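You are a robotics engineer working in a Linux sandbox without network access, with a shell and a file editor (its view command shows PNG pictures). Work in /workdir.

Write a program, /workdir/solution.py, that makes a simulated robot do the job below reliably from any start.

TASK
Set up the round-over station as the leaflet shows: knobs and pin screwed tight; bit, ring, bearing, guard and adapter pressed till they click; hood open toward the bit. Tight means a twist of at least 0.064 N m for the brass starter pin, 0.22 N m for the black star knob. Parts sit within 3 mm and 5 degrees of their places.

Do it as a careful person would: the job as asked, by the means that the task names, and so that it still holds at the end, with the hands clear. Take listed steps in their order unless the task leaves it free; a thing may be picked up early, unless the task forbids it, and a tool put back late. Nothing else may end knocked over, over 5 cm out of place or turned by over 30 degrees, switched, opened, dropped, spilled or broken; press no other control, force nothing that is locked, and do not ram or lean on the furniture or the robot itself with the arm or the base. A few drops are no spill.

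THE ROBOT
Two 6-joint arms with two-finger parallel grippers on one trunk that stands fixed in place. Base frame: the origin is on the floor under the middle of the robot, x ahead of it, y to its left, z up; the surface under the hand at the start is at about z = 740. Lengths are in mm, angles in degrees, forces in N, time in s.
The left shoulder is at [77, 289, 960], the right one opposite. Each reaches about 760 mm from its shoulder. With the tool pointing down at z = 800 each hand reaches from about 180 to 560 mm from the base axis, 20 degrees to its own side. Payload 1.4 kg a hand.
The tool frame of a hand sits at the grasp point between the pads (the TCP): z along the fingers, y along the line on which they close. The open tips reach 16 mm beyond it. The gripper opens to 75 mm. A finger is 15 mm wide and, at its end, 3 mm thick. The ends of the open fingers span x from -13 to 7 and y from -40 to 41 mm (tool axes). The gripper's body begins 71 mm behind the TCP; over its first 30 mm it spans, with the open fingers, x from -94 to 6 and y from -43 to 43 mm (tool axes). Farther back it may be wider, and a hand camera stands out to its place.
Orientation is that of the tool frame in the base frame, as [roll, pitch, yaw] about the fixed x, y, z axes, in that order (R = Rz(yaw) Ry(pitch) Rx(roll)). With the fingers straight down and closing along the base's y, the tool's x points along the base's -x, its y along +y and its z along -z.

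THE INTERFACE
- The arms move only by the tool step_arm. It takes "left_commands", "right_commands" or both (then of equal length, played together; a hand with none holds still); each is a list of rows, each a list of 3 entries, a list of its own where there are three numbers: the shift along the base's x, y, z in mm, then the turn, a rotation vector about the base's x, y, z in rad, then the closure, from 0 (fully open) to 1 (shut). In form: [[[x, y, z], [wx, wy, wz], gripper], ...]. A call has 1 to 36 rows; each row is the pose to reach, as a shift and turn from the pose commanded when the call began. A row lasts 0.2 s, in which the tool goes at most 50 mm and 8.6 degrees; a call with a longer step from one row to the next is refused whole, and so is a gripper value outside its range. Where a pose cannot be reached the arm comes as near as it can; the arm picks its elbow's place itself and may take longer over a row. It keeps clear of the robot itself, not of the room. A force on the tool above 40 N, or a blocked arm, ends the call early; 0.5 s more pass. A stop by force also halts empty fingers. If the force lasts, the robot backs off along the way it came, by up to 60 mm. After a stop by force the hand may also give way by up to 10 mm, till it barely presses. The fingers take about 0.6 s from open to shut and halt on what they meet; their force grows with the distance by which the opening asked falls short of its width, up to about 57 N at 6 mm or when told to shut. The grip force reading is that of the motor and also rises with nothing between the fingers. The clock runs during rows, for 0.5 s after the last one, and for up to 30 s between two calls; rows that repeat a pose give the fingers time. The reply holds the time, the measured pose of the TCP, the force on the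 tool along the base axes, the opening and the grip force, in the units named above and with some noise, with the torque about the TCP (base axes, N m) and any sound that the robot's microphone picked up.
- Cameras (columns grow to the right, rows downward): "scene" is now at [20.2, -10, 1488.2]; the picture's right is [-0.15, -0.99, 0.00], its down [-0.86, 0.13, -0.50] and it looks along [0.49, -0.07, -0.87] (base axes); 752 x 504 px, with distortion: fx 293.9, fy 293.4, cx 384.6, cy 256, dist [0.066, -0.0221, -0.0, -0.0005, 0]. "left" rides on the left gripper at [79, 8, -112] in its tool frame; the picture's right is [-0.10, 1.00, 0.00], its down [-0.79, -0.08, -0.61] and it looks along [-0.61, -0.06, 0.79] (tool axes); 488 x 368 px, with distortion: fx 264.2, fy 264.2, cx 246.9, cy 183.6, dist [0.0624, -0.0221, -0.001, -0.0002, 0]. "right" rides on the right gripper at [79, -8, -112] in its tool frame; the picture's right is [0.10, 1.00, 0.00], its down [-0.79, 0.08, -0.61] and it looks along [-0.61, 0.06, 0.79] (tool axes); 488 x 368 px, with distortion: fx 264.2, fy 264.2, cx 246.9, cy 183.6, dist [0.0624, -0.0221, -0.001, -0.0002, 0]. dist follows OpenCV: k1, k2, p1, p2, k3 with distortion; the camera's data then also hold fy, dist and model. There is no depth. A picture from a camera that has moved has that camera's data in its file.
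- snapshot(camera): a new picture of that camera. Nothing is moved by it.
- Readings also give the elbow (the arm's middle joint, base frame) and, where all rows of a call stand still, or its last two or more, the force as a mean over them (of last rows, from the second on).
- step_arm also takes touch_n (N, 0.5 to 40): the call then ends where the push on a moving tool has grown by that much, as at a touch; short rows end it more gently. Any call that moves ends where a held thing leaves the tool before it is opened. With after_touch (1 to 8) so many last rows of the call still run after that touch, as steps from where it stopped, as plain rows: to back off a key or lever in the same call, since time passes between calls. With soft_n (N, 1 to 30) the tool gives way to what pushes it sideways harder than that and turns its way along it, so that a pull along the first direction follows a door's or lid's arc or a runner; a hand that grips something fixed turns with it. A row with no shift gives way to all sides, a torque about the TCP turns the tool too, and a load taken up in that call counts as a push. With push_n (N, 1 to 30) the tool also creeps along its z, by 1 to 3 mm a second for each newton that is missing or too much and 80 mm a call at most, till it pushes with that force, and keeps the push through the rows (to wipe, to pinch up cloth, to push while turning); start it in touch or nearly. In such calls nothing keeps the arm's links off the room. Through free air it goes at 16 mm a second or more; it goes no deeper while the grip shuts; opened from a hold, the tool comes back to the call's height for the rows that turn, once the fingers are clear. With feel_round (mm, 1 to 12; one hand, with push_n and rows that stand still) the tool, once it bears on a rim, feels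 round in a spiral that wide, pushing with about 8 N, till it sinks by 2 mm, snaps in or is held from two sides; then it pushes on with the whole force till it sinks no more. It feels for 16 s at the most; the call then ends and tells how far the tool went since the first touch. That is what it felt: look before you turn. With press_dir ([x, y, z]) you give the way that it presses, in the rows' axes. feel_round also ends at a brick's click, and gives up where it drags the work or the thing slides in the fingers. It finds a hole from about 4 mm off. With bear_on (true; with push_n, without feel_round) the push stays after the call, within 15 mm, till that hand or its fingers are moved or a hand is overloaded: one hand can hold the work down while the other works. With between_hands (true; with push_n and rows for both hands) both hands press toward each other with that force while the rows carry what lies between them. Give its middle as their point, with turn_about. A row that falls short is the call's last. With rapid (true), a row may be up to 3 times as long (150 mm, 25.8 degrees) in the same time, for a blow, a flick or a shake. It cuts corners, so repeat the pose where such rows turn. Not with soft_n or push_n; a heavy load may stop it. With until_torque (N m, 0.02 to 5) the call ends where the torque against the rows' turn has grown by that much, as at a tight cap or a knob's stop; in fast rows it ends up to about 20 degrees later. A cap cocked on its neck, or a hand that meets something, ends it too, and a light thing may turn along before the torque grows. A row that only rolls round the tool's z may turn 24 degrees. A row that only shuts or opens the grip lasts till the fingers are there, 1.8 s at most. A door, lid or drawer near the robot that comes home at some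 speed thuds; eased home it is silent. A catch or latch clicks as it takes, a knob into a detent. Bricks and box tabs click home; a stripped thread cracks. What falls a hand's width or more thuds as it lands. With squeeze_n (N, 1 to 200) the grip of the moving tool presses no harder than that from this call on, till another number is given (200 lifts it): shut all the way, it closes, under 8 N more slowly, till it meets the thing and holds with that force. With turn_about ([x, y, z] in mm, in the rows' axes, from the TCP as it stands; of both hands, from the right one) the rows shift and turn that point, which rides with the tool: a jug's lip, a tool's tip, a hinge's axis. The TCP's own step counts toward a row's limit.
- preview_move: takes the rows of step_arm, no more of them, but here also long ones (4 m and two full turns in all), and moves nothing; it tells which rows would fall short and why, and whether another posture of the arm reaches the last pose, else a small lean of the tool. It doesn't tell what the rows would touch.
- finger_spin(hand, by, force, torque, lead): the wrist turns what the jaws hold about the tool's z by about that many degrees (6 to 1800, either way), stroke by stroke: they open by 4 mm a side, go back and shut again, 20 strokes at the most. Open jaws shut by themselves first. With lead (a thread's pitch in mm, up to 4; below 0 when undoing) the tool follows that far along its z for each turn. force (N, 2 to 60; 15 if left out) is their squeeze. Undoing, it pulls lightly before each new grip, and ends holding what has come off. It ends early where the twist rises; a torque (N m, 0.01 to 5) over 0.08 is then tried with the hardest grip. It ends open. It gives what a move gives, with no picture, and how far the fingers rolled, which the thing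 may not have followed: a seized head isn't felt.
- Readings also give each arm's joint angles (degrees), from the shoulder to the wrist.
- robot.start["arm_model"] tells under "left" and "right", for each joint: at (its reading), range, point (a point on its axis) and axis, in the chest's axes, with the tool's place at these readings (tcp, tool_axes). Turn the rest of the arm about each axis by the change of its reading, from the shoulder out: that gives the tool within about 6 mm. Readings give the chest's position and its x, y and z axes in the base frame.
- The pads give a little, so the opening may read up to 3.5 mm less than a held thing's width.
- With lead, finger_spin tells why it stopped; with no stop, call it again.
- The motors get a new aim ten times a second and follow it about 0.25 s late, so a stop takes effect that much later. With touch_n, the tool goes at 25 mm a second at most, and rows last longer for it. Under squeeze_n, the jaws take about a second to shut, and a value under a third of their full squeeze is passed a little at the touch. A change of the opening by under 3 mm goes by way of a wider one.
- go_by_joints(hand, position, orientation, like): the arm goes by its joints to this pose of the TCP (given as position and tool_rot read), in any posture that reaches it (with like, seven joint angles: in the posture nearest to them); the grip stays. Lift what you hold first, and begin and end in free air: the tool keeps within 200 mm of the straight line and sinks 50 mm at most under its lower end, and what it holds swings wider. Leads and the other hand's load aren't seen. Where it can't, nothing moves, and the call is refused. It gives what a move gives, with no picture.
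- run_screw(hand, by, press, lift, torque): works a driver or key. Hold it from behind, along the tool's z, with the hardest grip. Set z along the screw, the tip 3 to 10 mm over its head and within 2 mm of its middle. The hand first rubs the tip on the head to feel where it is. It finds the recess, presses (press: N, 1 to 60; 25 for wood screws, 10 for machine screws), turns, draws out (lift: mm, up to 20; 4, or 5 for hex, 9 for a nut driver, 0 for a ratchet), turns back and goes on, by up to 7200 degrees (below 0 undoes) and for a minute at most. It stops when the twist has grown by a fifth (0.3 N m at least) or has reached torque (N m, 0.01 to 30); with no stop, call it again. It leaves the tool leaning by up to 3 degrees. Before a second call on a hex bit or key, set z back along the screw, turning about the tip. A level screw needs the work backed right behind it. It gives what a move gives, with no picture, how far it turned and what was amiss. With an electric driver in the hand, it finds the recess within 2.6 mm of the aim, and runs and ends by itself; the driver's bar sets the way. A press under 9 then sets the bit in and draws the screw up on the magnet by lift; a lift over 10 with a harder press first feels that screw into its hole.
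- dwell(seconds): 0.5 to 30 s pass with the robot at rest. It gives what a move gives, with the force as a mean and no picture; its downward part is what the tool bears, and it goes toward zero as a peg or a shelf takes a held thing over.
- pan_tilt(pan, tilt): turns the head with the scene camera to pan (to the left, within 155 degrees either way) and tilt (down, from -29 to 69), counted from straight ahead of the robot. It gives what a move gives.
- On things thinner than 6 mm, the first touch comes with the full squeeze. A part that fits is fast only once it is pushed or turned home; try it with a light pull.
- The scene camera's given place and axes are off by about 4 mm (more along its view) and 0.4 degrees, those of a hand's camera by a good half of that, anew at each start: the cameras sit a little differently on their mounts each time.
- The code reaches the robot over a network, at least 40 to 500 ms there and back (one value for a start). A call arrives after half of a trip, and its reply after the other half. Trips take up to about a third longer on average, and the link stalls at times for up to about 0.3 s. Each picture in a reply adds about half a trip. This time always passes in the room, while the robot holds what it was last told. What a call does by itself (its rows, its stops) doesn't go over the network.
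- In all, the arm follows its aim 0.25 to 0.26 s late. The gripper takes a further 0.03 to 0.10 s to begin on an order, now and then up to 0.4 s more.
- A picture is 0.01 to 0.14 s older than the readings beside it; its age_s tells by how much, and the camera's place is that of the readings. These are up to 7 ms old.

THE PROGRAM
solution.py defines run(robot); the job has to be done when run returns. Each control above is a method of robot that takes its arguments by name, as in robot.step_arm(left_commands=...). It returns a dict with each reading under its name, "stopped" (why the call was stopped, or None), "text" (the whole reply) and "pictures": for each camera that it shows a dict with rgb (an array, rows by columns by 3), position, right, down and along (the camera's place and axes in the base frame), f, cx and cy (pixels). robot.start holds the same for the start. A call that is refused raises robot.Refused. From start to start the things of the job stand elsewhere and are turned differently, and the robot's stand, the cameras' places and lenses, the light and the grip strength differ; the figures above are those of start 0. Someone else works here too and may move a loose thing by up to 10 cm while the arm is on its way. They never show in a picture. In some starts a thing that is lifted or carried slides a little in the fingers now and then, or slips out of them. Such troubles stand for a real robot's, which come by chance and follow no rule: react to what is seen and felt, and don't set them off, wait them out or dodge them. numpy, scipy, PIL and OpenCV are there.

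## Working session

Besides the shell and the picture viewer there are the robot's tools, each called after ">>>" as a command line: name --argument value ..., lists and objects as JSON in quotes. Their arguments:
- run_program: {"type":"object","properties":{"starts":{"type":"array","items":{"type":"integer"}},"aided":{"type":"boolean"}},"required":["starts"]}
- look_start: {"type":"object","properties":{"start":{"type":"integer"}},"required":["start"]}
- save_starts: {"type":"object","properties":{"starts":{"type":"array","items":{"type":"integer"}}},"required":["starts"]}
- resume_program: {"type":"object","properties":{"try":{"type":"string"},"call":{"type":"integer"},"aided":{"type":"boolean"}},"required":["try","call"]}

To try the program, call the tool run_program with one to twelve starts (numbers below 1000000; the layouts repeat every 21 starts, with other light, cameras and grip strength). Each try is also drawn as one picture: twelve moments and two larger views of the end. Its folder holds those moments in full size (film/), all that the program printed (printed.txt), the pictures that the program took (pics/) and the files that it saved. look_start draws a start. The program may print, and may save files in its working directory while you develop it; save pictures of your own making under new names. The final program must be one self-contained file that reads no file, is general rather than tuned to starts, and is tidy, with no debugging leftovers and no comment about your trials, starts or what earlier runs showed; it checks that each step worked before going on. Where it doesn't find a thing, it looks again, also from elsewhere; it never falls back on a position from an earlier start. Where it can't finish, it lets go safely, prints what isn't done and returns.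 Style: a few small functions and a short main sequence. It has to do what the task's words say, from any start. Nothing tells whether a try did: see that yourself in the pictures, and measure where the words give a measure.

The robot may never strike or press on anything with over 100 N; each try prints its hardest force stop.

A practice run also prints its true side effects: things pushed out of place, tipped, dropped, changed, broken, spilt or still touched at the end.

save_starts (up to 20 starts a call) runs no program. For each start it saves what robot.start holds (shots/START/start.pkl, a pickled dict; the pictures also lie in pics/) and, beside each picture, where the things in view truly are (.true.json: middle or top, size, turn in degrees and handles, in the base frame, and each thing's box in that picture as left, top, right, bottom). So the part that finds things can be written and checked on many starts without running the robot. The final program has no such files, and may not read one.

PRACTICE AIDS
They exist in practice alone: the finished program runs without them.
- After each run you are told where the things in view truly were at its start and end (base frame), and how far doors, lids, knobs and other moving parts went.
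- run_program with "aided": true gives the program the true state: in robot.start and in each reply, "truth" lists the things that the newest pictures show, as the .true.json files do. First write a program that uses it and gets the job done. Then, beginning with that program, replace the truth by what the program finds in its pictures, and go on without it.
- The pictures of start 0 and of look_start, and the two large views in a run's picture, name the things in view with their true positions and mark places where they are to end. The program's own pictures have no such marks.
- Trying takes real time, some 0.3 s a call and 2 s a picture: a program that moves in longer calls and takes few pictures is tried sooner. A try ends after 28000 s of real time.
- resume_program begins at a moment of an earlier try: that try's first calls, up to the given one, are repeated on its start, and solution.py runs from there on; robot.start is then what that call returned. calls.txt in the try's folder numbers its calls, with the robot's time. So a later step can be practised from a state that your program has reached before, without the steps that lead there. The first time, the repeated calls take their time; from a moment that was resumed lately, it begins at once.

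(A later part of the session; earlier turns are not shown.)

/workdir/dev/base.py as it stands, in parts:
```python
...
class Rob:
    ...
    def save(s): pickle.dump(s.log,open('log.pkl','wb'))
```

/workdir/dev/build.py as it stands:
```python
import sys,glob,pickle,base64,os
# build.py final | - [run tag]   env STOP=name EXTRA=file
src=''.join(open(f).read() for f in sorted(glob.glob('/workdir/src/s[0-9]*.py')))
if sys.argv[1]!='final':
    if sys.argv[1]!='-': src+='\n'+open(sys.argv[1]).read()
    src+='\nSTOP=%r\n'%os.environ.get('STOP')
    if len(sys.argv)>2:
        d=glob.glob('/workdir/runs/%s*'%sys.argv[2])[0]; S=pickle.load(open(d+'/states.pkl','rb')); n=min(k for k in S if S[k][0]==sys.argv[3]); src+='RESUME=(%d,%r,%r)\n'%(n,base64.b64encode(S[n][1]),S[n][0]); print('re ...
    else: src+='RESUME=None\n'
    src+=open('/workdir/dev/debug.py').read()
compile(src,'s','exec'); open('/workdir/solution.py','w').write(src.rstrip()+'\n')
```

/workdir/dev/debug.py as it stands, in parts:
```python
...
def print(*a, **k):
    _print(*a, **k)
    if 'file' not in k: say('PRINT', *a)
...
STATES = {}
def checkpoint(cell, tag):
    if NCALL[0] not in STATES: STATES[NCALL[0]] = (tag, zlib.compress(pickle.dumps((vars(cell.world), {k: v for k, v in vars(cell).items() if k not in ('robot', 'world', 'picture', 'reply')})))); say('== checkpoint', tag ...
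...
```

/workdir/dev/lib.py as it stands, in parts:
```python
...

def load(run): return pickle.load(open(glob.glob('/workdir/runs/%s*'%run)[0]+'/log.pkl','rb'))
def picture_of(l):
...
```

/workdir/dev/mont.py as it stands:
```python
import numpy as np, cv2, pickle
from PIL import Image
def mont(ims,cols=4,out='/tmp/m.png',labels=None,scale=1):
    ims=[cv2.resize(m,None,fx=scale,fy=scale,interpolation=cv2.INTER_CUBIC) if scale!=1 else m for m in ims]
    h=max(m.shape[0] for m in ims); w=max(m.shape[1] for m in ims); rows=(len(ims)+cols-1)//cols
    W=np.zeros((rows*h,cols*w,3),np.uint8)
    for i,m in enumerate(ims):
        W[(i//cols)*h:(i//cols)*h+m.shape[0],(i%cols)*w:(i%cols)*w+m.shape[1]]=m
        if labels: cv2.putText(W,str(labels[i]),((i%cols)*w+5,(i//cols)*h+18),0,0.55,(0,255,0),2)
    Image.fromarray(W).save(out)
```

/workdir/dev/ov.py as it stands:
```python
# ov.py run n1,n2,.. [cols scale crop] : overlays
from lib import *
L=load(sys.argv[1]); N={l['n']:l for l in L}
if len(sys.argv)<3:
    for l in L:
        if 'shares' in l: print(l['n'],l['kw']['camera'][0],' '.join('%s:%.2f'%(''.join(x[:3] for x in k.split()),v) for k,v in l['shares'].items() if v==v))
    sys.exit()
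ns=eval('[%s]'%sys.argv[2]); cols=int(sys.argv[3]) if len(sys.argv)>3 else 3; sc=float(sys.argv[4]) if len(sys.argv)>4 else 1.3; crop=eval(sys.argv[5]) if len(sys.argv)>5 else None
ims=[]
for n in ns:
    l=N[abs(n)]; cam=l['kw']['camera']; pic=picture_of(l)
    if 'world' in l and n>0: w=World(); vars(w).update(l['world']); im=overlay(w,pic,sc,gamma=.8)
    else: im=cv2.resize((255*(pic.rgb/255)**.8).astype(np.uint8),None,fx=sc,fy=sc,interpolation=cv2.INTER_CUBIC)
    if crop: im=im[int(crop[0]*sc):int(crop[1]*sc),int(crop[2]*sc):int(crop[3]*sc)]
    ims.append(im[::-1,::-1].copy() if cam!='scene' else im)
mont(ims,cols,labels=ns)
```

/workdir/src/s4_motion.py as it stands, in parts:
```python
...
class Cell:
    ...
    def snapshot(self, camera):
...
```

>>> run_program --starts '[19,1,2]' --aided true

```text
start 19: the program ran to its end; ended at 1468 s after 478 calls; force stops 0; side effects: dust hood is still touched; picture: runs/013_start19/film.png
truly, at the start (base frame, mm): aluminium fence middle [497.0, -361.0, 769.0], turned -7.0 degrees; grey dust hood middle [314.0, -195.0, 767.0], turned -54.0 degrees; yellow featherboard middle [526.0, 247.0, 786.0], turned -92.0 degrees; yellow featherboard middle [522.0, 166.0, 786.0], turned -92.0 degrees; yellow round-over bit middle [336.0, 262.0, 769.0], turned -92.0 degrees; red insert ring middle [454.0, 249.0, 769.0], turned -92.0 degrees; guide bearing middle [332.0, 166.0, 767.0], turned -92.0 degrees; brass starter pin middle [334.0, 214.0, 769.0], turned -92.0 degrees; orange bit guard middle [452.0, 169.0, 777.0], turned -92.0 degrees; blue hose adapter middle [473.0, -251.0, 762.0], turned -107.0 degrees; black star knob middle [390.0, 252.0, 786.0], turned -92.0 degrees; black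 star knob middle [387.0, 172.0, 786.0], turned -92.0 degrees; red slat middle [513.0, 440.0, 760.0], turned 0.0 degrees; brown slat middle [513.0, 407.0, 760.0], turned 0.0 degrees; cream slat middle [513.0, 473.0, 760.0], turned 0.0 degrees; brown slat middle [513.0, 506.0, 760.0], turned 0.0 degrees
truly, at the end (base frame, mm): aluminium fence middle [492.0, -30.0, 809.0], turned -90.0 degrees; grey dust hood middle [497.0, -29.0, 807.0], turned -90.0 degrees; yellow featherboard middle [526.0, 247.0, 786.0], turned -92.0 degrees; yellow featherboard middle [522.0, 166.0, 786.0], turned -92.0 degrees; yellow round-over bit middle [440.0, -30.0, 771.0], turned -89.0 degrees; red insert ring middle [440.0, -30.0, 776.0], turned -125.0 degrees; guide bearing middle [440.0, -30.0, 792.0], turned -139.0 degrees; brass starter pin middle [390.0, -95.0, 791.0], turned -125.0 degrees; orange bit guard middle [452.0, 169.0, 777.0], turned -92.0 degrees; black star knob middle [508.0, 70.0, 814.0], turned -133.0 degrees; black star knob middle [508.0, -130.0, 814.0], turned -172.0 degrees; leaflet middle [706.0, -65.0, 873.0], turned -90.0 degrees; drilled bit holder middle [430.0, 210.0, 763.0], turned -92.0 degrees; red slat middle [513.0, 440.0, 760.0], turned 0.0 degrees; cream slat middle [513.0, 473.0, 760.0], turned 0.0 degrees; brown slat middle [513.0, 407.0, 760.0], turned 0.0 degrees
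 insert
    raise Trouble(f"the {name} does not go in")
<run_path>.Trouble: the hood does not go in

start 1: the program ran to its end; ended at 541 s after 205 calls; force stops 0; side effects: none; picture: runs/013_start1/film.png
truly, at the start (base frame, mm): aluminium fence middle [460.0, -452.0, 769.0], turned -6.0 degrees; grey dust hood middle [294.0, -234.0, 767.0], turned -96.0 degrees; yellow featherboard middle [515.0, 197.0, 786.0], turned -94.0 degrees; yellow featherboard middle [510.0, 116.0, 786.0], turned -94.0 degrees; yellow round-over bit middle [326.0, 217.0, 769.0], turned -94.0 degrees; red insert ring middle [444.0, 201.0, 769.0], turned -94.0 degrees; guide bearing middle [320.0, 121.0, 767.0], turned -94.0 degrees; brass starter pin middle [323.0, 169.0, 769.0], turned -94.0 degrees; orange bit guard middle [440.0, 121.0, 777.0], turned -94.0 degrees; blue hose adapter middle [547.0, -343.0, 762.0], turned -118.0 degrees; black star knob middle [380.0, 205.0, 786.0], turned -94.0 degrees; black star knob middle [374.0, 125.0, 786.0], turned -94.0 degrees; drilled bit holder middle [419.0, 163.0, 763.0], turned -94.0 degrees; brown slat middle [513.0, 307.0, 760.0], turned 0.0 degrees; red slat middle [513.0, 340.0, 760.0], turned 0.0 degrees
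truly, at the end (base frame, mm): aluminium fence middle [460.0, -452.0, 769.0], turned -6.0 degrees; grey dust hood middle [294.0, -234.0, 767.0], turned -96.0 degrees; yellow featherboard middle [515.0, 197.0, 786.0], turned -94.0 degrees; yellow featherboard middle [510.0, 116.0, 786.0], turned -94.0 degrees; yellow round-over bit middle [440.0, -130.0, 771.0], turned -101.0 degrees; red insert ring middle [440.0, -130.0, 776.0], turned -127.0 degrees; guide bearing middle [440.0, -130.0, 791.0], turned -150.0 degrees; brass starter pin middle [356.0, -245.0, 747.0], turned 4.0 degrees; orange bit guard middle [440.0, 121.0, 777.0], turned -94.0 degrees; blue hose adapter middle [547.0, -343.0, 762.0], turned -118.0 degrees; black star knob middle [380.0, 205.0, 786.0], turned -94.0 degrees; black star knob middle [374.0, 125.0, 786.0], turned -94.0 degrees; red slat middle [513.0, 439.0, 760.0], turned 0.0 degrees; brown slat middle [513.0, 406.0, 760.0], turned 0.0 degrees; cream slat middle [513.0, 472.0, 760.0], turned 0.0 degrees; cream slat middle [513.0, 373.0, 760.0], turned 0.0 degrees

    raise Trouble(f"the {name} does not get tight")
<run_path>.Trouble: the pin does not get tight

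start 2: the program ran to its end; ended at 1196 s after 458 calls; force stops 0; side effects: none; picture: runs/013_start2/film.png
truly, at the start (base frame, mm): aluminium fence middle [508.0, -427.0, 769.0], turned -2.0 degrees; grey dust hood middle [359.0, -217.0, 767.0], turned -70.0 degrees; yellow featherboard middle [598.0, 214.0, 786.0], turned -108.0 degrees; yellow featherboard middle [572.0, 136.0, 786.0], turned -108.0 degrees; yellow round-over bit middle [421.0, 280.0, 769.0], turned -108.0 degrees; red insert ring middle [530.0, 236.0, 769.0], turned -108.0 degrees; guide bearing middle [390.0, 189.0, 767.0], turned -108.0 degrees; brass starter pin middle [405.0, 235.0, 769.0], turned -108.0 degrees; orange bit guard middle [506.0, 159.0, 777.0], turned -108.0 degrees; blue hose adapter middle [546.0, -312.0, 762.0], turned -77.0 degrees; black star knob middle [469.0, 256.0, 786.0], turned -108.0 degrees; black star knob middle [444.0, 180.0, 786.0], turned -108.0 degrees; cream slat middle [563.0, 423.0, 760.0], turned 0.0 degrees; red slat middle [563.0, 390.0, 760.0], turned 0.0 degrees; brown slat middle [563.0, 456.0, 760.0], turned 0.0 degrees; brown slat middle [563.0, 357.0, 760.0], turned 0.0 degrees
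truly, at the end (base frame, mm): aluminium fence middle [542.0, -81.0, 809.0], turned -90.0 degrees; grey dust hood middle [359.0, -217.0, 767.0], turned -70.0 degrees; yellow featherboard middle [598.0, 214.0, 786.0], turned -108.0 degrees; yellow featherboard middle [572.0, 136.0, 786.0], turned -108.0 degrees; yellow round-over bit middle [490.0, -80.0, 771.0], turned -90.0 degrees; red insert ring middle [490.0, -80.0, 776.0], turned -139.0 degrees; guide bearing middle [490.0, -80.0, 791.0], turned -128.0 degrees; brass starter pin middle [440.0, -145.0, 791.0], turned -139.0 degrees; orange bit guard middle [506.0, 159.0, 777.0], turned -108.0 degrees; blue hose adapter middle [546.0, -312.0, 762.0], turned -77.0 degrees; black star knob middle [558.0, 20.0, 814.0], turned -154.0 degrees; black star knob middle [558.0, -180.0, 814.0], turned 170.0 degrees; leaflet middle [825.0, -43.0, 873.0], turned -92.0 degrees; brown slat middle [563.0, 456.0, 760.0], turned 0.0 degrees; cream slat middle [563.0, 423.0, 760.0], turned 0.0 degrees; red slat middle [563.0, 489.0, 760.0], turned 0.0 degrees
ble(f"the {name} is not where it should be")
<run_path>.Trouble: the hood is not where it should be
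```

```bash
cd /workdir/dev; cat > tr.py <<'E'
# tr.py run [first last] [-v]: compact trace
import sys,glob,re
a=[x for x in sys.argv[1:] if x!='-v']; full='-v' in sys.argv
lines=open(glob.glob('/workdir/runs/%s*'%a[0])[0]+'/trace.txt').read().split('\n')
def num(x):
    if x.isdigit(): return int(x)
    return int([l for l in lines if 'checkpoint '+x in l or 'MOVE '+x in l][0].split()[0][1:])
lo=num(a[1]) if len(a)>1 else 0; hi=num(a[2]) if len(a)>2 else 1e9; n=0; out=[]
for l in lines:
    m=re.match(r'#(\d+)',l); n=int(m.group(1)) if m else n
    if lo<=n<=hi and 'checkpoint' not in l: out.append(re.sub(r' +',' ',l).replace('-0]','0]').replace('-0 ','0 '))
if not full:
    kind=lambda l:(l.split()+['',''])[1]
    o=[]
    for i,l in enumerate(out):
        nxt=kind(out[i+1]) if i+1<len(out) else ''
        if kind(l)=='v' and nxt=='v': continue
        if kind(l) in('swing','jaws') and any(kind(x)=='jaws' for x in out[i+1:i+3]) and any(kind(x)=='swing' for x in out[i+1:i+3]): continue
        o.append(l)
    out=o
print('\n'.join(x[:200] for x in out))
E
python3 tr.py 013_start19 pin | cut -c1-150
```

```text
#86 look plate 0.84 bearing 0.99 (438.2 -31.4 787.2 y-48.7 t0.1) <440 -30 792 y-49 t0>
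#86 MOVE pin left 4.1 (329.9 216.0 788.0 y-14.8 t14.8) > plate (383.7 -91.8 809.6 y-48.6 t15.0)
#88 look plate 0.95 pin 0.95 (334.4 214.8 758.1 y-2.9 t0.2) <334 214 769 y-2 t0>
#89 v [-0.7 0.4 22.2|0.0 0.2 0.4] [0 0 1]
#90 look plate 0.91 pin 0.96 (334.5 214.8 758.0 y-2.9 t0.2) <334 214 769 y-2 t0>
#92 v [0.3 0.7 0.1|0.0 -0.0 -0.2] [0 0 1]
#93 jaws 12.6 [-1 0 2]
#95 look plate 0.92 pin 0.80 (335.3 214.6 795.3 y-2.9 t0.5) <335 215 806 y-2 t0>
#95 insert
#97 look plate 0.93 pin 0.89 (387.5 -95.3 819.2 y-36.1 t0.5) <390 -95 830 y-36 t1>
#99 v [-0.9 1.4 17.4|0.4 0.3 -0.1] [1 -1 0]
#100 look plate 0.94 pin 0.83 (385.2 -93.2 796.1 y-36.6 t0.7) <388 -93 807 y-36 t0>
#105 v [0.8 -1.3 5.6|-0.3 -0.3 -0.1] [2 -1 8]
#105 screw
#170 swing (389.9 -91.9 809.8 y-115.2 t15.9) [-1 2 1] <0.10 0.18 0.04>
#173 jaws 12.4 [-1 1 2]
#174 ! stopped stopped in row 4 (left hand): the torque grew by the amount asked; the
#174 swing (382.9 -95.6 812.0 y-1.7 t16.0) [-1 3 -2] <0.03 -0.02 -0.09>
#175 swing (382.2 -95.8 811.2 y-1.0 t15.9) [-1 1 4] <0.05 0.01 0.05>
#176 swing (382.4 -95.5 811.4 y-3.6 t15.9) [1 -1 7] <0.06 0.04 0.10>
#177 swing (382.7 -95.4 811.5 y-6.0 t15.9) [0 0 6] <0.00 -0.03 0.17>
#178 swing (382.7 -95.3 811.4 y-8.5 t16.0) [0 0 6] <0.07 0.01 0.11>
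#179 swing (382.9 -94.6 811.5 y-10.9 t16.0) [1 0 8] <-0.06 0.02 0.14>
#180 swing (382.7 -94.6 811.5 y-13.4 t16.0) [1 -1 8] <-0.12 -0.06 0.15>
#181 swing (383.0 -94.3 811.5 y-15.1 t16.0) [1 -1 8] <-0.08 -0.03 0.25>
#182 swing (382.5 -94.9 811.9 y-13.6 t16.0) [-1 2 4] <0.01 0.01 -0.14>
#182 let_go
#183 jaws 22.5 [-2 2 1]
#183 leave
#185 look plate 0.88 pin 0.93 (387.2 -95.2 780.2 y-29.1 t0.3) <390 -95 791 y-35 t0>
#185 MOVE fence right 1.2 (483.1 -394.2 785.6 y-7.6 t10.0) > table (306.4 -379.6 785.6 y-22.6 t10.0)
#189 look plate nan fence 0.93 (495.2 -343.6 740.0 y82.4 t0.0) <497 -361 769 y83 t0>
#190 v [-0.1 0.3 22.0|0.0 -0.1 0.1] [0 0 1]
#191 look plate nan fence 0.95 (495.1 -343.7 740.0 y82.4 t0.0) <497 -361 769 y83 t0>
#193 v [0.0 -0.9 -0.2|0.1 -0.0 -0.1] [-1 0 0]
#194 jaws 18.2 [-2 0 1]
#196 look plate nan fence 0.89 (494.2 -344.1 771.1 y82.1 t0.5) <495 -360 799 y83 t1>
#196 insert
#198 look plate 1.00 fence 0.90 (327.2 -329.8 775.3 y68.2 t0.4) <326 -346 804 y69 t1>
#200 v [0.5 0.6 12.0|-0.1 -0.2 -0.3] [-1 1 -4]
#201 look plate nan fence 0.89 (330.9 -334.1 752.2 y67.1 t0.2) <329 -350 781 y68 t0>
#205 v [-0.2 0.5 -1.0|0.1 0.1 -0.1] [-4 0 16]
#205 let_go
#207 jaws 28.3 [0 0 -2]
#207 leave
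#209 look plate 0.85 fence 0.95 (330.2 -334.7 740.1 y67.2 t0.3) <330 -353 769 y68 t0>
#209 MOVE fence right 5.5 (336.6 -392.3 785.7 y-22.9 t15.2) > plate (454.3 -58.2 825.2 y-90.6 t15.0)
#211 look plate nan fence 0.91 (330.1 -334.9 740.5 y67.1 t0.3) <330 -353 769 y68 t0>
#212 v [1.3 -0.8 22.7|-0.0 -0.1 0.0] [-1 0 0]
#213 look plate nan fence 0.89 (330.1 -334.9 740.5 y67.1 t0.3) <330 -353 769 y68 t0>
#215 v [-1.0 1.1 0.0|0.1 0.2 0.2] [-1 0 1]
#216 jaws 17.8 [2 -1 3]
#218 look plate nan fence 0.89 (341.9 -339.0 770.0 y67.1 t2.5) <340 -356 797 y67 t3>
#218 insert
#221 look plate 0.89 fence 0.85 (495.6 -38.4 825.0 y-0.8 t1.5) <480 -37 854 y0 t1>
#222 v [-1.3 0.3 26.1|-0.6 0.0 -0.3] [0 0 -4]
#223 look plate 0.87 fence 0.91 (505.1 -31.6 805.2 y-0.8 t0.6) <490 -31 834 y0 t0>
#228 v [-1.1 3.5 16.0|1.2 0.2 0.1] [-3 -2 7]
#229 look plate 0.81 fence 0.69 (505.6 -27.5 796.6 y-0.5 t1.3) <490 -28 825 y0 t0>
#229 wiggle
#238 v [0.7 1.8 0.9|0.7 0.1 0.0] [-1 -1 7]
#238 let_go
#240 jaws 27.8 [0 0 0]
#240 leave
#242 look plate 0.83 fence 0.87 (507.7 -30.6 780.2 y-0.3 t0.3) <492 -30 809 y0 t0>
#242 MOVE left knob left 4.3 (385.8 253.2 813.8 y-2.7 t14.8) > plate (502.1 71.0 841.2 y-18.5 t15.0)
#245 look plate 0.93 left knob 0.92 (391.0 252.6 758.1 y-20.8 t0.1) <390 252 786 y-2 t0> <387 172 786 y-2 t0>
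#246 v [-0.8 1.0 21.9|-0.2 -0.0 1.6] [0 0 1]
#247 look plate 0.96 left knob 0.92 (391.2 252.6 758.2 y-20.8 t0.1) <390 252 786 y-2 t0> <387 172 786 y-2 t0>
#249 v [-0.5 0.1 0.3|0.0 -0.1 0.1] [0 0 1]
#250 jaws 32.7 [-2 0 2]
#252 look plate 0.95 left knob 0.91 (392.2 252.4 793.8 y-21.5 t0.3) <391 252 821 y-3 t0> <387 172 786 y-2 t0>
#252 insert
#254 look plate 0.70 left knob 0.93 (503.1 69.9 825.1 y-35.1 t0.8) <504 71 854 y-16 t0> <387 172 786 y-2 t0>
#256 v [1.0 0.1 21.1|0.1 -0.2 0.3] [-3 1 0]
#257 look plate 0.71 left knob 0.95 (508.0 68.6 806.9 y-36.4 t0.0) <509 70 835 y-17 t0> <387 172 786 y-2 t0>
#262 v [0.4 -0.0 6.0|-0.2 -0.2 0.2] [1 -1 9]
#262 screw
#327 swing (507.2 72.0 843.0 y-89.4 t15.8) [0 0 3] <0.07 0.75 0.07>
#330 jaws 32.5 [-2 1 1]
#331 ! stopped stopped in row 6 (left hand): the torque grew by the amount asked; the
#331 swing (502.8 68.0 843.2 y8.3 t15.4) [-4 2 -2] <-0.21 -0.33 -0.08>
#332 swing (502.7 67.9 842.5 y8.2 t15.2) [-2 2 3] <-0.20 -0.24 0.08>
#333 swing (502.7 68.1 842.6 y5.8 t15.3) [0 0 5] <-0.11 -0.07 0.12>
#334 swing (503.0 68.5 842.4 y3.8 t15.1) [-4 3 3] <-0.26 -0.29 0.18>
#335 swing (502.6 68.4 842.6 y1.0 t15.3) [2 -1 8] <0.02 0.15 0.18>
#336 swing (502.8 69.2 842.9 y-1.3 t15.3) [-2 1 4] <0.23 0.22 0.22>
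#337 swing (503.1 69.4 842.8 y-3.3 t15.2) [-4 2 2] <-0.23 -0.32 0.28>
#338 swing (503.2 69.6 842.6 y-5.6 t15.1) [0 0 6] <-0.18 -0.34 0.31>
#339 swing (502.7 69.2 842.7 y-8.2 t15.3) [2 -1 9] <-0.02 0.10 0.27>
#340 swing (502.9 69.4 842.8 y-10.3 t15.1) [-3 2 3] <-0.14 -0.15 0.41>
#341 swing (502.6 69.1 842.7 y-12.5 t15.3) [2 -1 7] <-0.07 0.04 0.40>
#342 swing (502.9 69.7 842.8 y-14.7 t15.4) [2 -1 7] <0.02 0.04 0.40>
#343 swing (503.2 69.9 842.4 y-17.2 t15.3) [-4 2 3] <-0.09 -0.14 0.46>
#344 swing (503.3 69.8 842.8 y-17.1 t15.2) [-3 2 1] <-0.25 -0.11 -0.20>
#344 let_go
#345 jaws 42.6 [-2 1 0]
#345 leave
#347 look plate 0.72 left knob 0.94 (507.4 68.8 785.7 y-60.6 t0.5) <508 70 814 y-43 t0> <387 172 786 y-2 t0>
#347 MOVE right knob right 5.2 (385.4 166.8 813.6 y69.2 t30.0) > plate (499.4 -132.8 840.7 y17.3 t30.0)
#351 look plate nan right knob 0.80 (386.8 171.9 758.3 y-20.8 t0.0) <508 70 814 y-43 t0> <387 172 786 y-2 t0>
#352 v [-1.2 0.9 21.3|-0.0 0.3 0.5] [-1 -2 0]
#353 look plate 1.00 right knob 0.84 (386.8 172.0 758.4 y-20.8 t0.0) <508 70 814 y-43 t0> <387 172 786 y-2 t0>
#355 v [-0.9 0.6 -1.3|0.1 0.2 -0.1] [0 -1 0]
#356 jaws 32.8 [1 0 2]
#358 look plate 0.00 right knob 0.71 (387.8 173.9 794.3 y-20.1 t1.9) <508 70 814 y-43 t0> <387 174 820 y-2 t2>
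#358 insert
#360 look plate 0.73 right knob 0.84 (501.0 -126.1 829.0 y-71.5 t0.7) <508 70 814 y-43 t0> <504 -125 858 y-53 t1>
#361 v [-1.2 0.2 20.9|-0.1 0.2 -0.1] [-2 0 0]
#362 look plate 0.72 right knob 0.87 (503.3 -131.1 806.6 y-72.7 t0.1) <508 70 814 y-43 t0> <507 -129 835 y-54 t0>
#367 v [-0.9 -0.5 4.9|0.0 0.1 -0.1] [-5 -1 9]
#367 screw
#432 swing (504.6 -129.0 842.2 y-46.9 t32.3) [2 -1 2] <-0.51 0.80 0.04>
#435 jaws 32.5 [-4 0 0]
#436 ! stopped stopped in row 14 (right hand): the torque grew by the amount asked; t
#436 swing (502.4 -132.3 842.9 y2.2 t31.6) [0 1 4] <0.11 0.03 -0.14>
#437 swing (502.3 -132.0 841.4 y2.5 t30.8) [-5 -3 8] <0.04 -0.25 0.09>
#438 swing (501.9 -131.3 841.3 y1.0 t31.1) [-3 -1 10] <-0.28 0.17 0.12>
#439 swing (502.3 -131.0 841.6 y-1.9 t30.6) [-5 -2 8] <-0.17 -0.20 0.14>
#440 swing (502.0 -130.8 841.6 y-3.8 t30.9) [-3 -2 9] <-0.22 0.25 0.17>
#441 swing (502.1 -130.5 841.8 y-6.4 t31.0) [-2 -2 8] <-0.14 0.28 0.23>
#442 swing (502.2 -130.8 841.7 y-8.5 t31.4) [-2 -1 8] <-0.32 0.25 0.27>
#443 swing (502.3 -130.7 841.8 y-11.0 t31.2) [-3 -2 7] <-0.33 0.18 0.28>
#444 swing (502.7 -131.0 841.7 y-13.6 t31.1) [-4 -2 8] <-0.19 -0.01 0.32>
#445 swing (502.7 -130.7 842.0 y-15.6 t31.3) [-1 -1 6] <-0.30 0.28 0.39>
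#446 swing (502.9 -130.3 842.0 y-18.5 t31.4) [-3 -2 6] <-0.21 0.13 0.36>
#447 swing (502.8 -129.9 842.1 y-20.5 t31.5) [-2 -2 6] <-0.12 0.23 0.41>
#448 swing (502.9 -130.0 841.8 y-23.2 t31.4) [-2 -3 6] <-0.09 -0.14 0.43>
#449 swing (503.4 -131.9 842.0 y-22.7 t31.9) [1 3 8] <-0.42 0.30 -0.38>
#449 let_go
#451 jaws 42.5 [0 0 0]
#451 leave
#453 look plate 0.97 right knob 0.48 (505.0 -132.2 785.5 y-127.3 t0.5) <508 70 814 y-43 t0> <508 -130 814 y-82 t0>
#453 MOVE hood right 2.2 (307.0 -198.2 794.8 y38.6 t15.0) > fence (489.3 -31.5 834.7 y-0.6 t14.9)
#455 look plate 0.99 hood 0.72 (310.1 -194.9 740.1 y36.7 t0.0) <314 -195 767 y36 t0>
#457 v [0.1 1.7 22.3|0.4 -0.2 1.0] [0 0 0]
#458 look plate 0.95 hood 0.66 (310.0 -194.9 740.1 y36.4 t0.0) <314 -195 767 y36 t0>
#461 v [-0.3 -0.2 -1.5|-0.1 -0.0 0.2] [0 0 4]
#462 jaws 30.6 [-1 -1 6]
#464 look plate 0.98 hood 0.79 (310.0 -194.9 778.2 y35.7 t0.9) <315 -195 805 y36 t0>
#464 insert
#466 look plate 0.89 hood 0.81 (493.5 -30.7 815.3 y1.7 t0.7) <497 -29 843 y2 t0>
#467 v [-1.4 0.8 18.5|0.4 0.3 0.3] [0 0 0]
#468 look plate 0.78 hood 0.84 (495.8 -29.2 799.1 y-0.1 t0.8) <499 -28 826 y0 t0>
#472 v [-0.8 -1.2 4.8|-0.3 -0.1 0.0] [1 1 8]
#473 look plate 0.83 hood 0.75 (493.5 -34.1 785.8 y-0.7 t0.3) <497 -32 813 y0 t1>
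#473 wiggle
#475 look plate 0.69 hood 0.75 (494.0 -34.4 785.8 y-0.8 t0.6) <497 -32 813 y0 t1>
#475 wiggle
#477 look plate 0.80 hood 0.76 (493.8 -33.9 785.4 y-0.8 t0.6) <497 -31 813 y0 t1>
#477 wiggle
#478 ^^^^^
 File "solution.py", line 1306, in mount
 ~~~~~~^^^^^^^^^^^^
 File "solution.py", line 1227, in mount
 if carry_out(cell, next_move(cell.world, name)):
 ~~~~~~~~~^^^^^^^^^^^^^^^^^^^^^^^^^^^^^^^^^^^
 File "solution.py", line 1274, in g
 r = f(*a, **k); then(r, *a, **k); return r
 File "solution.py", line 1213, in carry_out
 insert(cell, move)
 ~~~~~~^^^^^^^^^^^^
 File "solution.py", line 1274, in g
 r = f(*a, **k); then(r, *a, **k); return r
 File "solution.py", line 1125, in insert
 raise Trouble(f"the {name} does not go in")
<run_path>.Trouble: the hood does not go in
```

```bash
cd /workdir/dev; python3 tr.py 013_start1/ pin -v 2>/dev/null | head -0; sed -i "s#glob.glob('/workdir/runs/%s\*'%a\[0\])\[0\]#sorted(glob.glob('/workdir/runs/%s*'%a[0]))[0]#" tr.py; sed -i "s#glob.glob('/workdir/runs/%s\*'%run)\[0\]#sorted(glob.glob('/workdir/runs/%s*'%run))[0]#" lib.py; sed -i "s#glob.glob('/workdir/runs/%s\*'%sys.argv\[2\])\[0\]#sorted(glob.glob('/workdir/runs/%s*'%sys.argv[2]))[0]#" build.py; python3 tr.py 013_start1 pin -v | head -42 | cut -c1-150
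```

```text
#91 look plate 0.81 bearing 0.93 (438.4 -122.9 786.9 y-59.4 t0.1) <440 -130 791 y-60 t0>
#91 MOVE pin right 4.0 (314.0 169.2 787.9 y57.2 t20.0) > plate (383.9 -189.9 809.6 y12.8 t19.9)
#93 look plate nan pin 0.89 (316.7 173.6 758.1 y-2.8 t0.0) <323 169 769 y-4 t0>
#94 v [0.1 -1.4 19.2|-0.1 0.4 0.3] [0 0 0]
#95 look plate nan pin 0.89 (317.0 173.9 758.1 y-2.8 t0.1) <323 169 769 y-4 t0>
#96 v [-0.2 -0.7 4.0|-0.1 0.3 0.0] [-1 -1 0]
#97 v [0.1 0.4 0.6|0.2 0.1 0.0] [0 1 0]
#98 jaws 12.6 [-1 -2 0]
#100 look plate nan pin 0.86 (317.7 175.7 794.1 y-2.8 t0.6) <324 170 803 y-4 t1>
#100 insert
#102 look plate 0.93 pin 0.94 (387.5 -192.1 822.4 y-47.0 t0.8) <387 -199 834 y-48 t1>
#103 v [1.0 -0.1 22.1|0.0 -0.3 0.1] [0 0 0]
#104 v [1.1 -0.2 21.1|0.0 -0.3 0.1] [0 0 0]
#105 look plate 0.80 pin 0.94 (391.0 -189.6 800.9 y-47.2 t0.4) <390 -197 812 y-48 t0>
#106 v [-0.0 -0.6 12.7|0.0 -0.2 -0.2] [0 0 0]
#107 v [-0.2 -0.5 9.8|-0.0 0.1 -0.3] [-1 0 0]
#108 v [1.7 2.6 7.6|0.5 -0.1 -0.1] [0 0 1]
#109 v [2.0 1.7 7.1|0.5 -0.4 -0.2] [-1 0 12]
#109 screw
#110 swing (389.2 -183.3 816.6 y-45.5 t20.2) [-2 0 11] <0.02 -0.02 0.03>
#113 jaws 0.0 [-1 0 0]
#114 swing (387.9 -183.3 814.1 y-45.7 t19.7) [-1 -1 0] <0.00 0.02 0.01>
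#117 jaws 0.3 [-1 0 0]
#118 swing (387.8 -183.5 813.0 y-46.1 t19.9) [-1 -1 0] <0.00 -0.05 0.02>
#121 jaws 0.1 [-1 0 0]
#122 swing (387.3 -183.8 812.5 y-45.9 t19.8) [-1 -1 0] <0.03 -0.04 -0.01>
#125 jaws 0.1 [-2 0 0]
#126 swing (387.5 -183.8 812.2 y-45.8 t19.6) [-1 -1 0] <0.01 -0.01 0.06>
#129 jaws 0.0 [-2 0 0]
#130 swing (387.0 -183.5 812.1 y-46.0 t19.8) [-1 -1 0] <-0.01 0.01 0.05>
#133 jaws 0.0 [-1 0 0]
#134 swing (387.5 -183.8 812.7 y-45.8 t20.1) [-1 -1 0] <0.04 0.00 0.02>
#137 jaws 0.2 [-1 0 0]
#138 swing (387.7 -183.2 811.3 y-45.9 t19.8) [-1 -1 1] <0.00 -0.04 0.00>
#141 jaws 0.4 [-1 0 0]
#142 swing (387.3 -183.4 810.9 y-45.7 t19.6) [-2 -1 1] <0.05 -0.01 0.03>
#145 jaws 0.0 [0 0 0]
#146 swing (387.5 -183.4 811.3 y-45.8 t19.5) [-1 -1 0] <0.02 0.01 0.02>
#149 jaws 0.0 [-1 0 0]
#150 swing (387.1 -183.2 811.0 y-45.9 t19.8) [-1 -1 0] <0.01 -0.02 0.02>
#153 jaws 0.0 [-1 0 0]
#154 swing (387.8 -183.4 811.1 y-46.0 t19.8) [-1 -1 0] <-0.01 0.01 0.02>
```

```bash
cd /workdir/dev; python3 -c "
from PIL import Image
im=Image.open('/workdir/runs/013_start19/film.png'); print(im.size); w,h=im.size; im.crop((0,int(h*.58),w,h)).save('/tmp/f.png')"; python3 ov.py 013_start19 453,468,473,477 2 1.5; python3 tr.py 013_start2 hood | cut -c1-150 | head -12
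```

```text
(1280, 1000)
#456 look plate 0.95 right knob 0.58 (562.1 -178.4 786.0 y-153.9 t0.8) <558 20 814 y-64 t0> <558 -180 814 y-100 t0>
#456 MOVE hood right 6.0 (533.5 -304.7 794.4 y4.5 t30.0) > fence (544.6 -75.0 834.3 y-36.0 t29.8)
#458 look plate 0.98 hood 0.00 (539.6 -304.4 740.0 y40.5 t0.0) <359 -217 767 y20 t0>
#458 ine 1306, in mount
 ~~~~~~^^^^^^^^^^^^
 File "solution.py", line 1227, in mount
 if carry_out(cell, next_move(cell.world, name)):
 ~~~~~~~~~^^^^^^^^^^^^^^^^^^^^^^^^^^^^^^^^^^^
 File "solution.py", line 1274, in g
 r = f(*a, **k); then(r, *a, **k); return r
 File "solution.py", line 1212, in carry_out
 take(cell, move)
```

View /tmp/f.png

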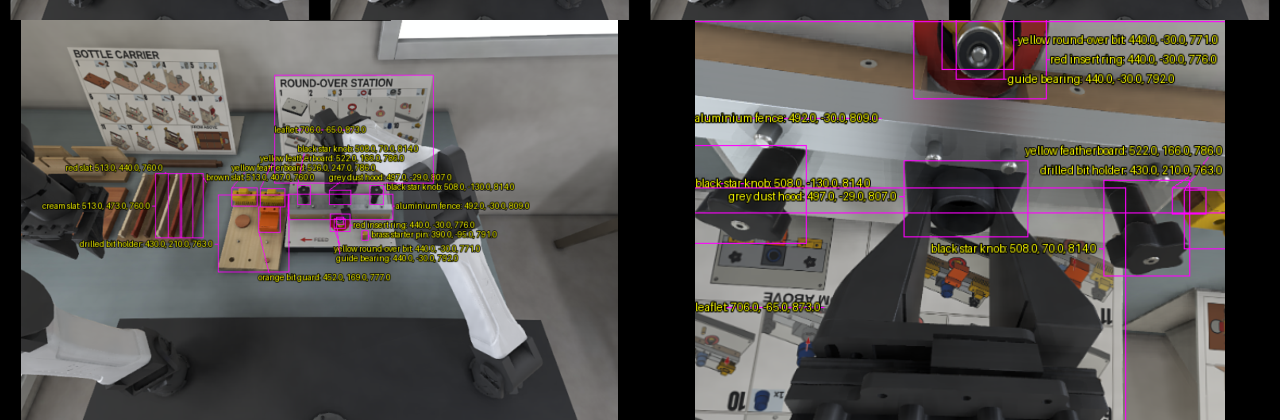

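View /tmp/m.png

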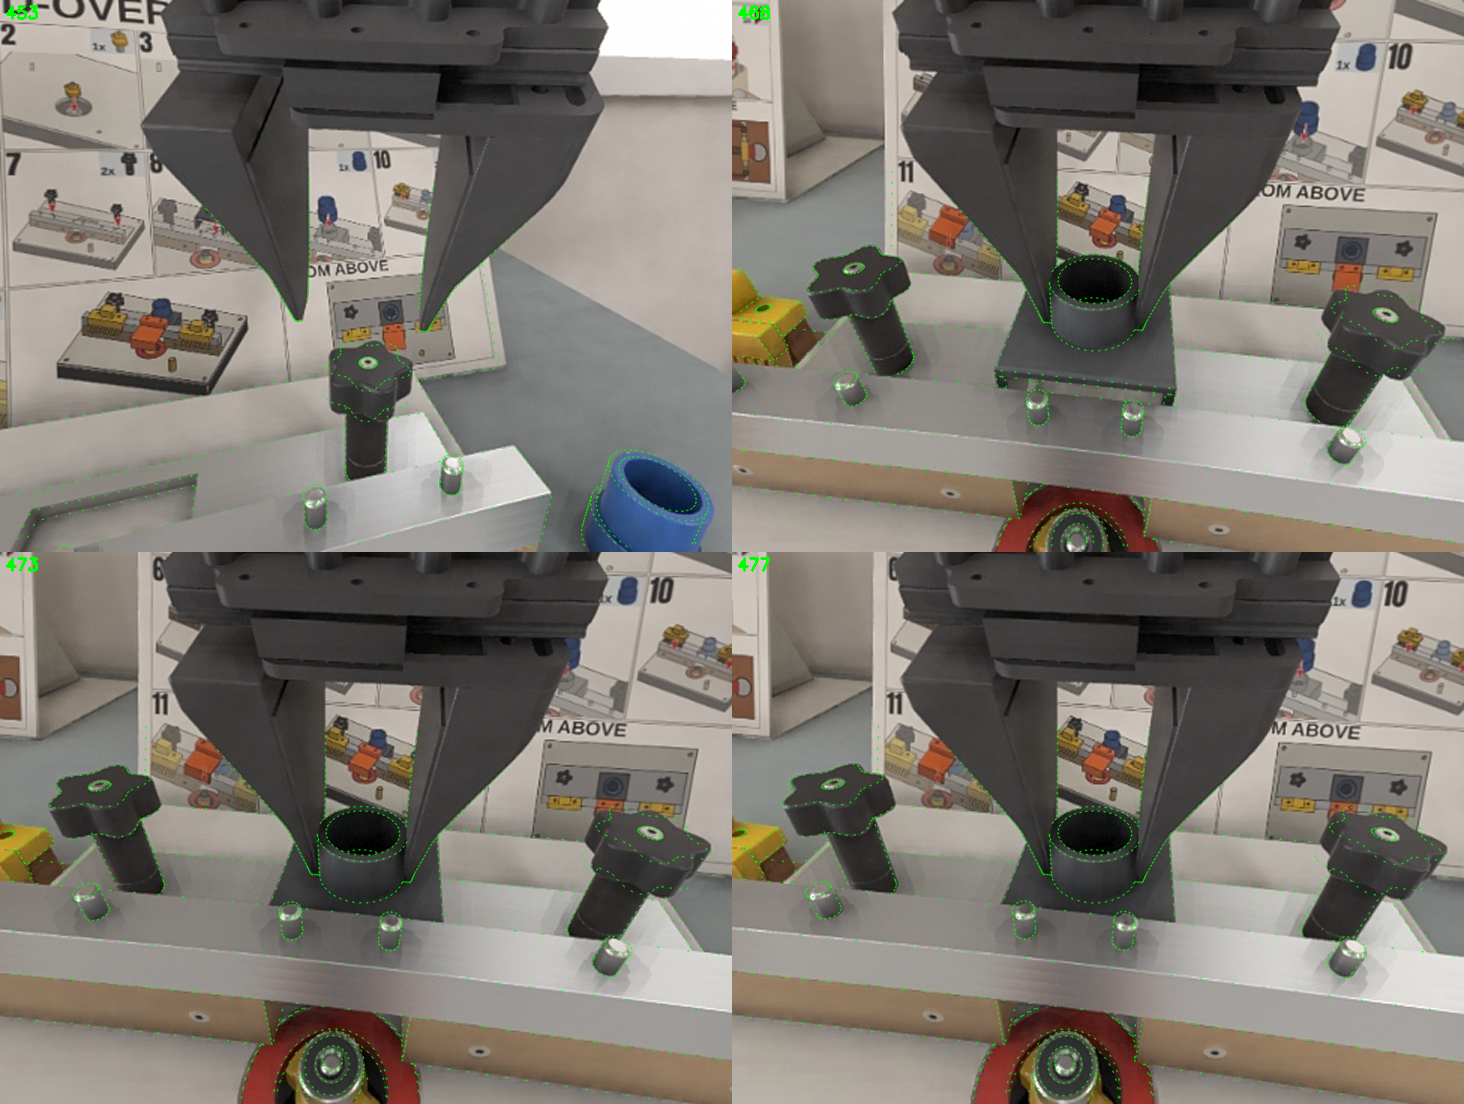

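```bash
cd /workdir; cat > solution.py <<'E'
import numpy as np
def run(robot):
    hand='right'; still=[[0,0,0],[0,0,0],1]
    def show(r):
        print(round(r['time'],1), r[hand+'_position'], r.get(hand+'_mean force'), [l for l in r['text'].split('\n') if l.split(':')[0] not in r and 'joints allow' not in l], r.get('stopped'), r.get('heard'))
    def truth():
        r=robot.snapshot(camera=hand); print([(t['name'][-4:],t['centre'],t['yaw'],t['tilt']) for t in r['truth'] if 'hood' in t['name'] or 'pin' in t['name']][:2])
    show(robot.dwell(seconds=.5)); truth()
    show(robot.step_arm(right_commands=[still]*3, push_n=8, feel_round=4, press_dir=[0,0,-1])); truth()
    show(robot.step_arm(right_commands=[[[0,0,1],[0,0,0],1]]*3))
    for d in ([6,0,0],[-12,0,0],[6,6,0],[0,-12,0]):
        show(robot.step_arm(right_commands=[[list(np.array(d)*min(1,k/4.)),[0,0,0],1] for k in range(1,8)])); truth()
E
```

```text
(no output)
```

>>> resume_program --try "013_start1" --call 109 --aided true

```text
start 1: the program ran to its end; ended at 261 s after 13 calls; force stops 0; side effects: starter pin is still touched; picture: runs/014_start1/film.png
truly, at the start (base frame, mm): aluminium fence middle [460.0, -452.0, 769.0], turned -6.0 degrees; grey dust hood middle [294.0, -234.0, 767.0], turned -96.0 degrees; yellow featherboard middle [515.0, 197.0, 786.0], turned -94.0 degrees; yellow featherboard middle [510.0, 116.0, 786.0], turned -94.0 degrees; yellow round-over bit middle [326.0, 217.0, 769.0], turned -94.0 degrees; red insert ring middle [444.0, 201.0, 769.0], turned -94.0 degrees; guide bearing middle [320.0, 121.0, 767.0], turned -94.0 degrees; brass starter pin middle [323.0, 169.0, 769.0], turned -94.0 degrees; orange bit guard middle [440.0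, 121.0, 777.0], turned -94.0 degrees; blue hose adapter middle [547.0, -343.0, 762.0], turned -118.0 degrees; black star knob middle [380.0, 205.0, 786.0], turned -94.0 degrees; black star knob middle [374.0, 125.0, 786.0], turned -94.0 degrees; drilled bit holder middle [419.0, 163.0, 763.0], turned -94.0 degrees; brown slat middle [513.0, 307.0, 760.0], turned 0.0 degrees; red slat middle [513.0, 340.0, 760.0], turned 0.0 degrees
truly, at the end (base frame, mm): aluminium fence middle [460.0, -452.0, 769.0], turned -6.0 degrees; grey dust hood middle [294.0, -234.0, 767.0], turned -96.0 degrees; yellow featherboard middle [515.0, 197.0, 786.0], turned -94.0 degrees; yellow featherboard middle [510.0, 116.0, 786.0], turned -94.0 degrees; yellow round-over bit middle [440.0, -130.0, 771.0], turned -101.0 degrees; red insert ring middle [440.0, -130.0, 778.0], turned -125.0 degrees; guide bearing middle [440.0, -130.0, 792.0], turned -150.0 degrees; brass starter pin middle [390.0, -195.0, 797.0], turned -134.0 degrees; orange bit guard middle [440.0, 121.0, 777.0], turned -94.0 degrees; blue hose adapter middle [547.0, -343.0, 762.0], turned -118.0 degrees; black star knob middle [380.0, 205.0, 786.0], turned -94.0 degrees; black star knob middle [374.0, 125.0, 786.0], turned -94.0 degrees; red slat middle [513.0, 439.0, 760.0], turned 0.0 degrees; brown slat middle [513.0, 406.0, 760.0], turned 0.0 degrees; cream slat middle [513.0, 472.0, 760.0], turned 0.0 degrees; cream slat middle [513.0, 373.0, 760.0], turned 0.0 degrees
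233.4 [384.9, -198.0, 813.1] [-1.05, -0.43, 11.07] [] None None
[('hood', [294.0, -234.0, 767.0], -96.0, 0), (' pin', [390.0, -195.0, 797.0], -136.0, 0)]
250.6 [385.0, -197.6, 811.4] [-1.38, -0.43, 8.25] [] None None
[('hood', [294.0, -234.0, 767.0], -96.0, 0), (' pin', [390.0, -195.0, 797.0], -135.0, 0)]
252.1 [385.0, -197.7, 811.7] [1.11, -0.33, 4.47] [] None None
254.1 [385.8, -198.1, 811.7] [-3.67, -1.32, 4.0] [] None None
[('hood', [294.0, -234.0, 767.0], -96.0, 0), (' pin', [390.0, -195.0, 797.0], -134.0, 0)]
256.4 [384.4, -196.7, 811.3] [4.01, -1.28, 2.26] [] None None
[('hood', [294.0, -234.0, 767.0], -96.0, 0), (' pin', [390.0, -195.0, 797.0], -135.0, 0)]
258.7 [384.8, -195.8, 811.5] [-0.47, -5.74, 0.17] [] None None
[('hood', [294.0, -234.0, 767.0], -96.0, 0), (' pin', [390.0, -195.0, 797.0], -134.0, 0)]
261.0 [385.5, -199.6, 811.6] [0.84, 3.15, 4.36] [] None None
[('hood', [294.0, -234.0, 767.0], -96.0, 0), (' pin', [390.0, -195.0, 797.0], -134.0, 0)]
```

>>> resume_program --try "013_start19" --call 473 --aided true

```text
start 19: the program ran to its end; ended at 1383 s after 13 calls; force stops 1, the hardest at 43 N; side effects: none; picture: runs/015_start19/film.png
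truly, at the start (base frame, mm): aluminium fence middle [497.0, -361.0, 769.0], turned -7.0 degrees; grey dust hood middle [314.0, -195.0, 767.0], turned -54.0 degrees; yellow featherboard middle [526.0, 247.0, 786.0], turned -92.0 degrees; yellow featherboard middle [522.0, 166.0, 786.0], turned -92.0 degrees; yellow round-over bit middle [336.0, 262.0, 769.0], turned -92.0 degrees; red insert ring middle [454.0, 249.0, 769.0], turned -92.0 degrees; guide bearing middle [332.0, 166.0, 767.0], turned -92.0 degrees; brass starter pin middle [334.0, 214.0, 769.0], turned -92.0 degrees; orange bit guard middle [452.0, 169.0, 777.0], turned -92.0 degrees; blue hose adapter middle [473.0, -251.0, 762.0], turned -107.0 degrees; black star knob middle [390.0, 252.0, 786.0], turned -92.0 degrees; black star knob middle [387.0, 172.0, 786.0], turned -92.0 degrees; red slat middle [513.0, 440.0, 760.0], turned 0.0 degrees; brown slat middle [513.0, 407.0, 760.0], turned 0.0 degrees; cream slat middle [513.0, 473.0, 760.0], turned 0.0 degrees; brown slat middle [513.0, 506.0, 760.0], turned 0.0 degrees
truly, at the end (base frame, mm): aluminium fence middle [487.0, -22.0, 821.0], turned -90.0 degrees; yellow featherboard middle [526.0, 247.0, 786.0], turned -92.0 degrees; yellow featherboard middle [522.0, 166.0, 786.0], turned -92.0 degrees; yellow round-over bit middle [440.0, -30.0, 771.0], turned -89.0 degrees; red insert ring middle [440.0, -30.0, 776.0], turned -127.0 degrees; guide bearing middle [440.0, -30.0, 791.0], turned -140.0 degrees; brass starter pin middle [390.0, -95.0, 791.0], turned -125.0 degrees; orange bit guard middle [452.0, 169.0, 777.0], turned -92.0 degrees; blue hose adapter middle [473.0, -251.0, 762.0], turned -107.0 degrees; black star knob middle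 [482.0, 82.0, 810.0], turned 179.0 degrees; black star knob middle [282.0, 257.0, 754.0], turned -104.0 degrees; drilled bit holder middle [430.0, 210.0, 763.0], turned -92.0 degrees; leaflet middle [706.0, -65.0, 873.0], turned -90.0 degrees; brown slat middle [513.0, 407.0, 760.0], turned 0.0 degrees; red slat middle [513.0, 440.0, 760.0], turned 0.0 degrees; cream slat middle [513.0, 473.0, 760.0], turned 0.0 degrees
1354.8 [350.7, 108.9, 900.7] [1.87, 2.76, 0.44] [] None None
[('hood', [314.0, -195.0, 767.0], -54.0, 0), (' pin', [390.0, -95.0, 791.0], -125.0, 0)]
1368.4 [351.2, 110.2, 825.7] [0.35, 0.47, 0.44] [] None None
[('hood', [314.0, -195.0, 767.0], -54.0, 0), (' pin', [390.0, -95.0, 791.0], -125.0, 0)]
1370.6 [350.7, 110.1, 825.5] [0.52, 0.55, 0.1] [] None None
1373.0 [358.7, 112.4, 826.3] [-1.41, -2.49, 0.08] [] None None
[('hood', [314.0, -195.0, 767.0], -54.0, 0), (' pin', [390.0, -95.0, 791.0], -125.0, 0)]
1376.0 [345.3, 108.8, 821.3] [1.49, 2.32, -0.29] [] None None
[('hood', [314.0, -195.0, 767.0], -54.0, 0), (' pin', [390.0, -95.0, 791.0], -125.0, 0)]
1379.1 [352.2, 118.1, 826.7] [-1.45, -2.76, -0.18] [] None None
[('hood', [314.0, -195.0, 767.0], -54.0, 0), (' pin', [390.0, -95.0, 791.0], -125.0, 0)]
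1382.1 [351.0, 103.1, 821.8] [1.35, 2.51, -0.64] [] None None
[('hood', [314.0, -195.0, 767.0], -54.0, 0), (' pin', [390.0, -95.0, 791.0], -125.0, 0)]
```

```bash
cd /workdir/dev; python3 - <<'E'
from lib import *
L=load('013_start1')
for l in L:
    if 104<=l['n']<=113: r=l['reply']; print(l['n'],l['call'],r['time'],r['right_position'],r['right_tool_rot'],r.get('right_mean force'),r['right_opening'],r.get('heard'))
E
paste <(sed -n '100,110p' ../runs/013_start1/calls.txt) <(sed -n '100,110p' ../runs/014_start1/calls.txt); paste ../runs/013_start19/calls.txt ../runs/015_start19/calls.txt | awk '{d=$2-$6; if (d-p>0.3||p-d>0.3) print; p=d}' | head -20;  python3 ov.py 013_start1 100,102,105 3 1.2
```

```text
104 step_arm 227.6 [385.5, -199.8, 827.7] [177.8, 17.9, -169.9] [0.14, 0.21, 0.23] 12.6 None
100 215.8 s snapshot	100 213.6 s snapshot
101 224.0 s step_arm	101 221.7 s step_arm
102 224.1 s snapshot	102 221.8 s snapshot
103 226.3 s step_arm	103 224.0 s step_arm
104 227.6 s step_arm	104 225.3 s step_arm
105 227.8 s snapshot	105 225.5 s snapshot
106 230.0 s step_arm	106 227.7 s step_arm
107 231.4 s step_arm	107 229.2 s step_arm
108 232.9 s step_arm	108 230.6 s step_arm
109 234.6 s step_arm	109 232.3 s step_arm
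110 238.5 s step_arm	110 233.4 s dwell
3 8.5 s pan_tilt	3 8.2 s pan_tilt
9 34.5 s snapshot	9 33.8 s snapshot
15 53.6 s step_arm	15 52.3 s step_arm
23 67.2 s step_arm	23 65.1 s step_arm
40 103.0 s step_arm	40 99.7 s step_arm
97 231.2 s snapshot	97 225.0 s snapshot
105 245.5 s step_arm	105 239.1 s step_arm
110 266.3 s step_arm	110 259.3 s step_arm
114 283.1 s step_arm	114 275.5 s step_arm
118 299.2 s step_arm	118 292.3 s step_arm
122 315.9 s step_arm	122 309.3 s step_arm
130 349.1 s step_arm	130 341.2 s step_arm
134 366.0 s step_arm	134 357.6 s step_arm
138 383.2 s step_arm	138 375.0 s step_arm
142 399.7 s step_arm	142 391.9 s step_arm
147 417.9 s step_arm	147 409.4 s step_arm
150 432.5 s step_arm	150 424.4 s step_arm
153 441.1 s step_arm	153 432.9 s step_arm
158 466.5 s step_arm	158 457.2 s step_arm
159 468.1 s step_arm	159 458.5 s step_armTraceback (most recent call last):
  File "<stdin>", line 4, in <module>
KeyError: 'time'
```

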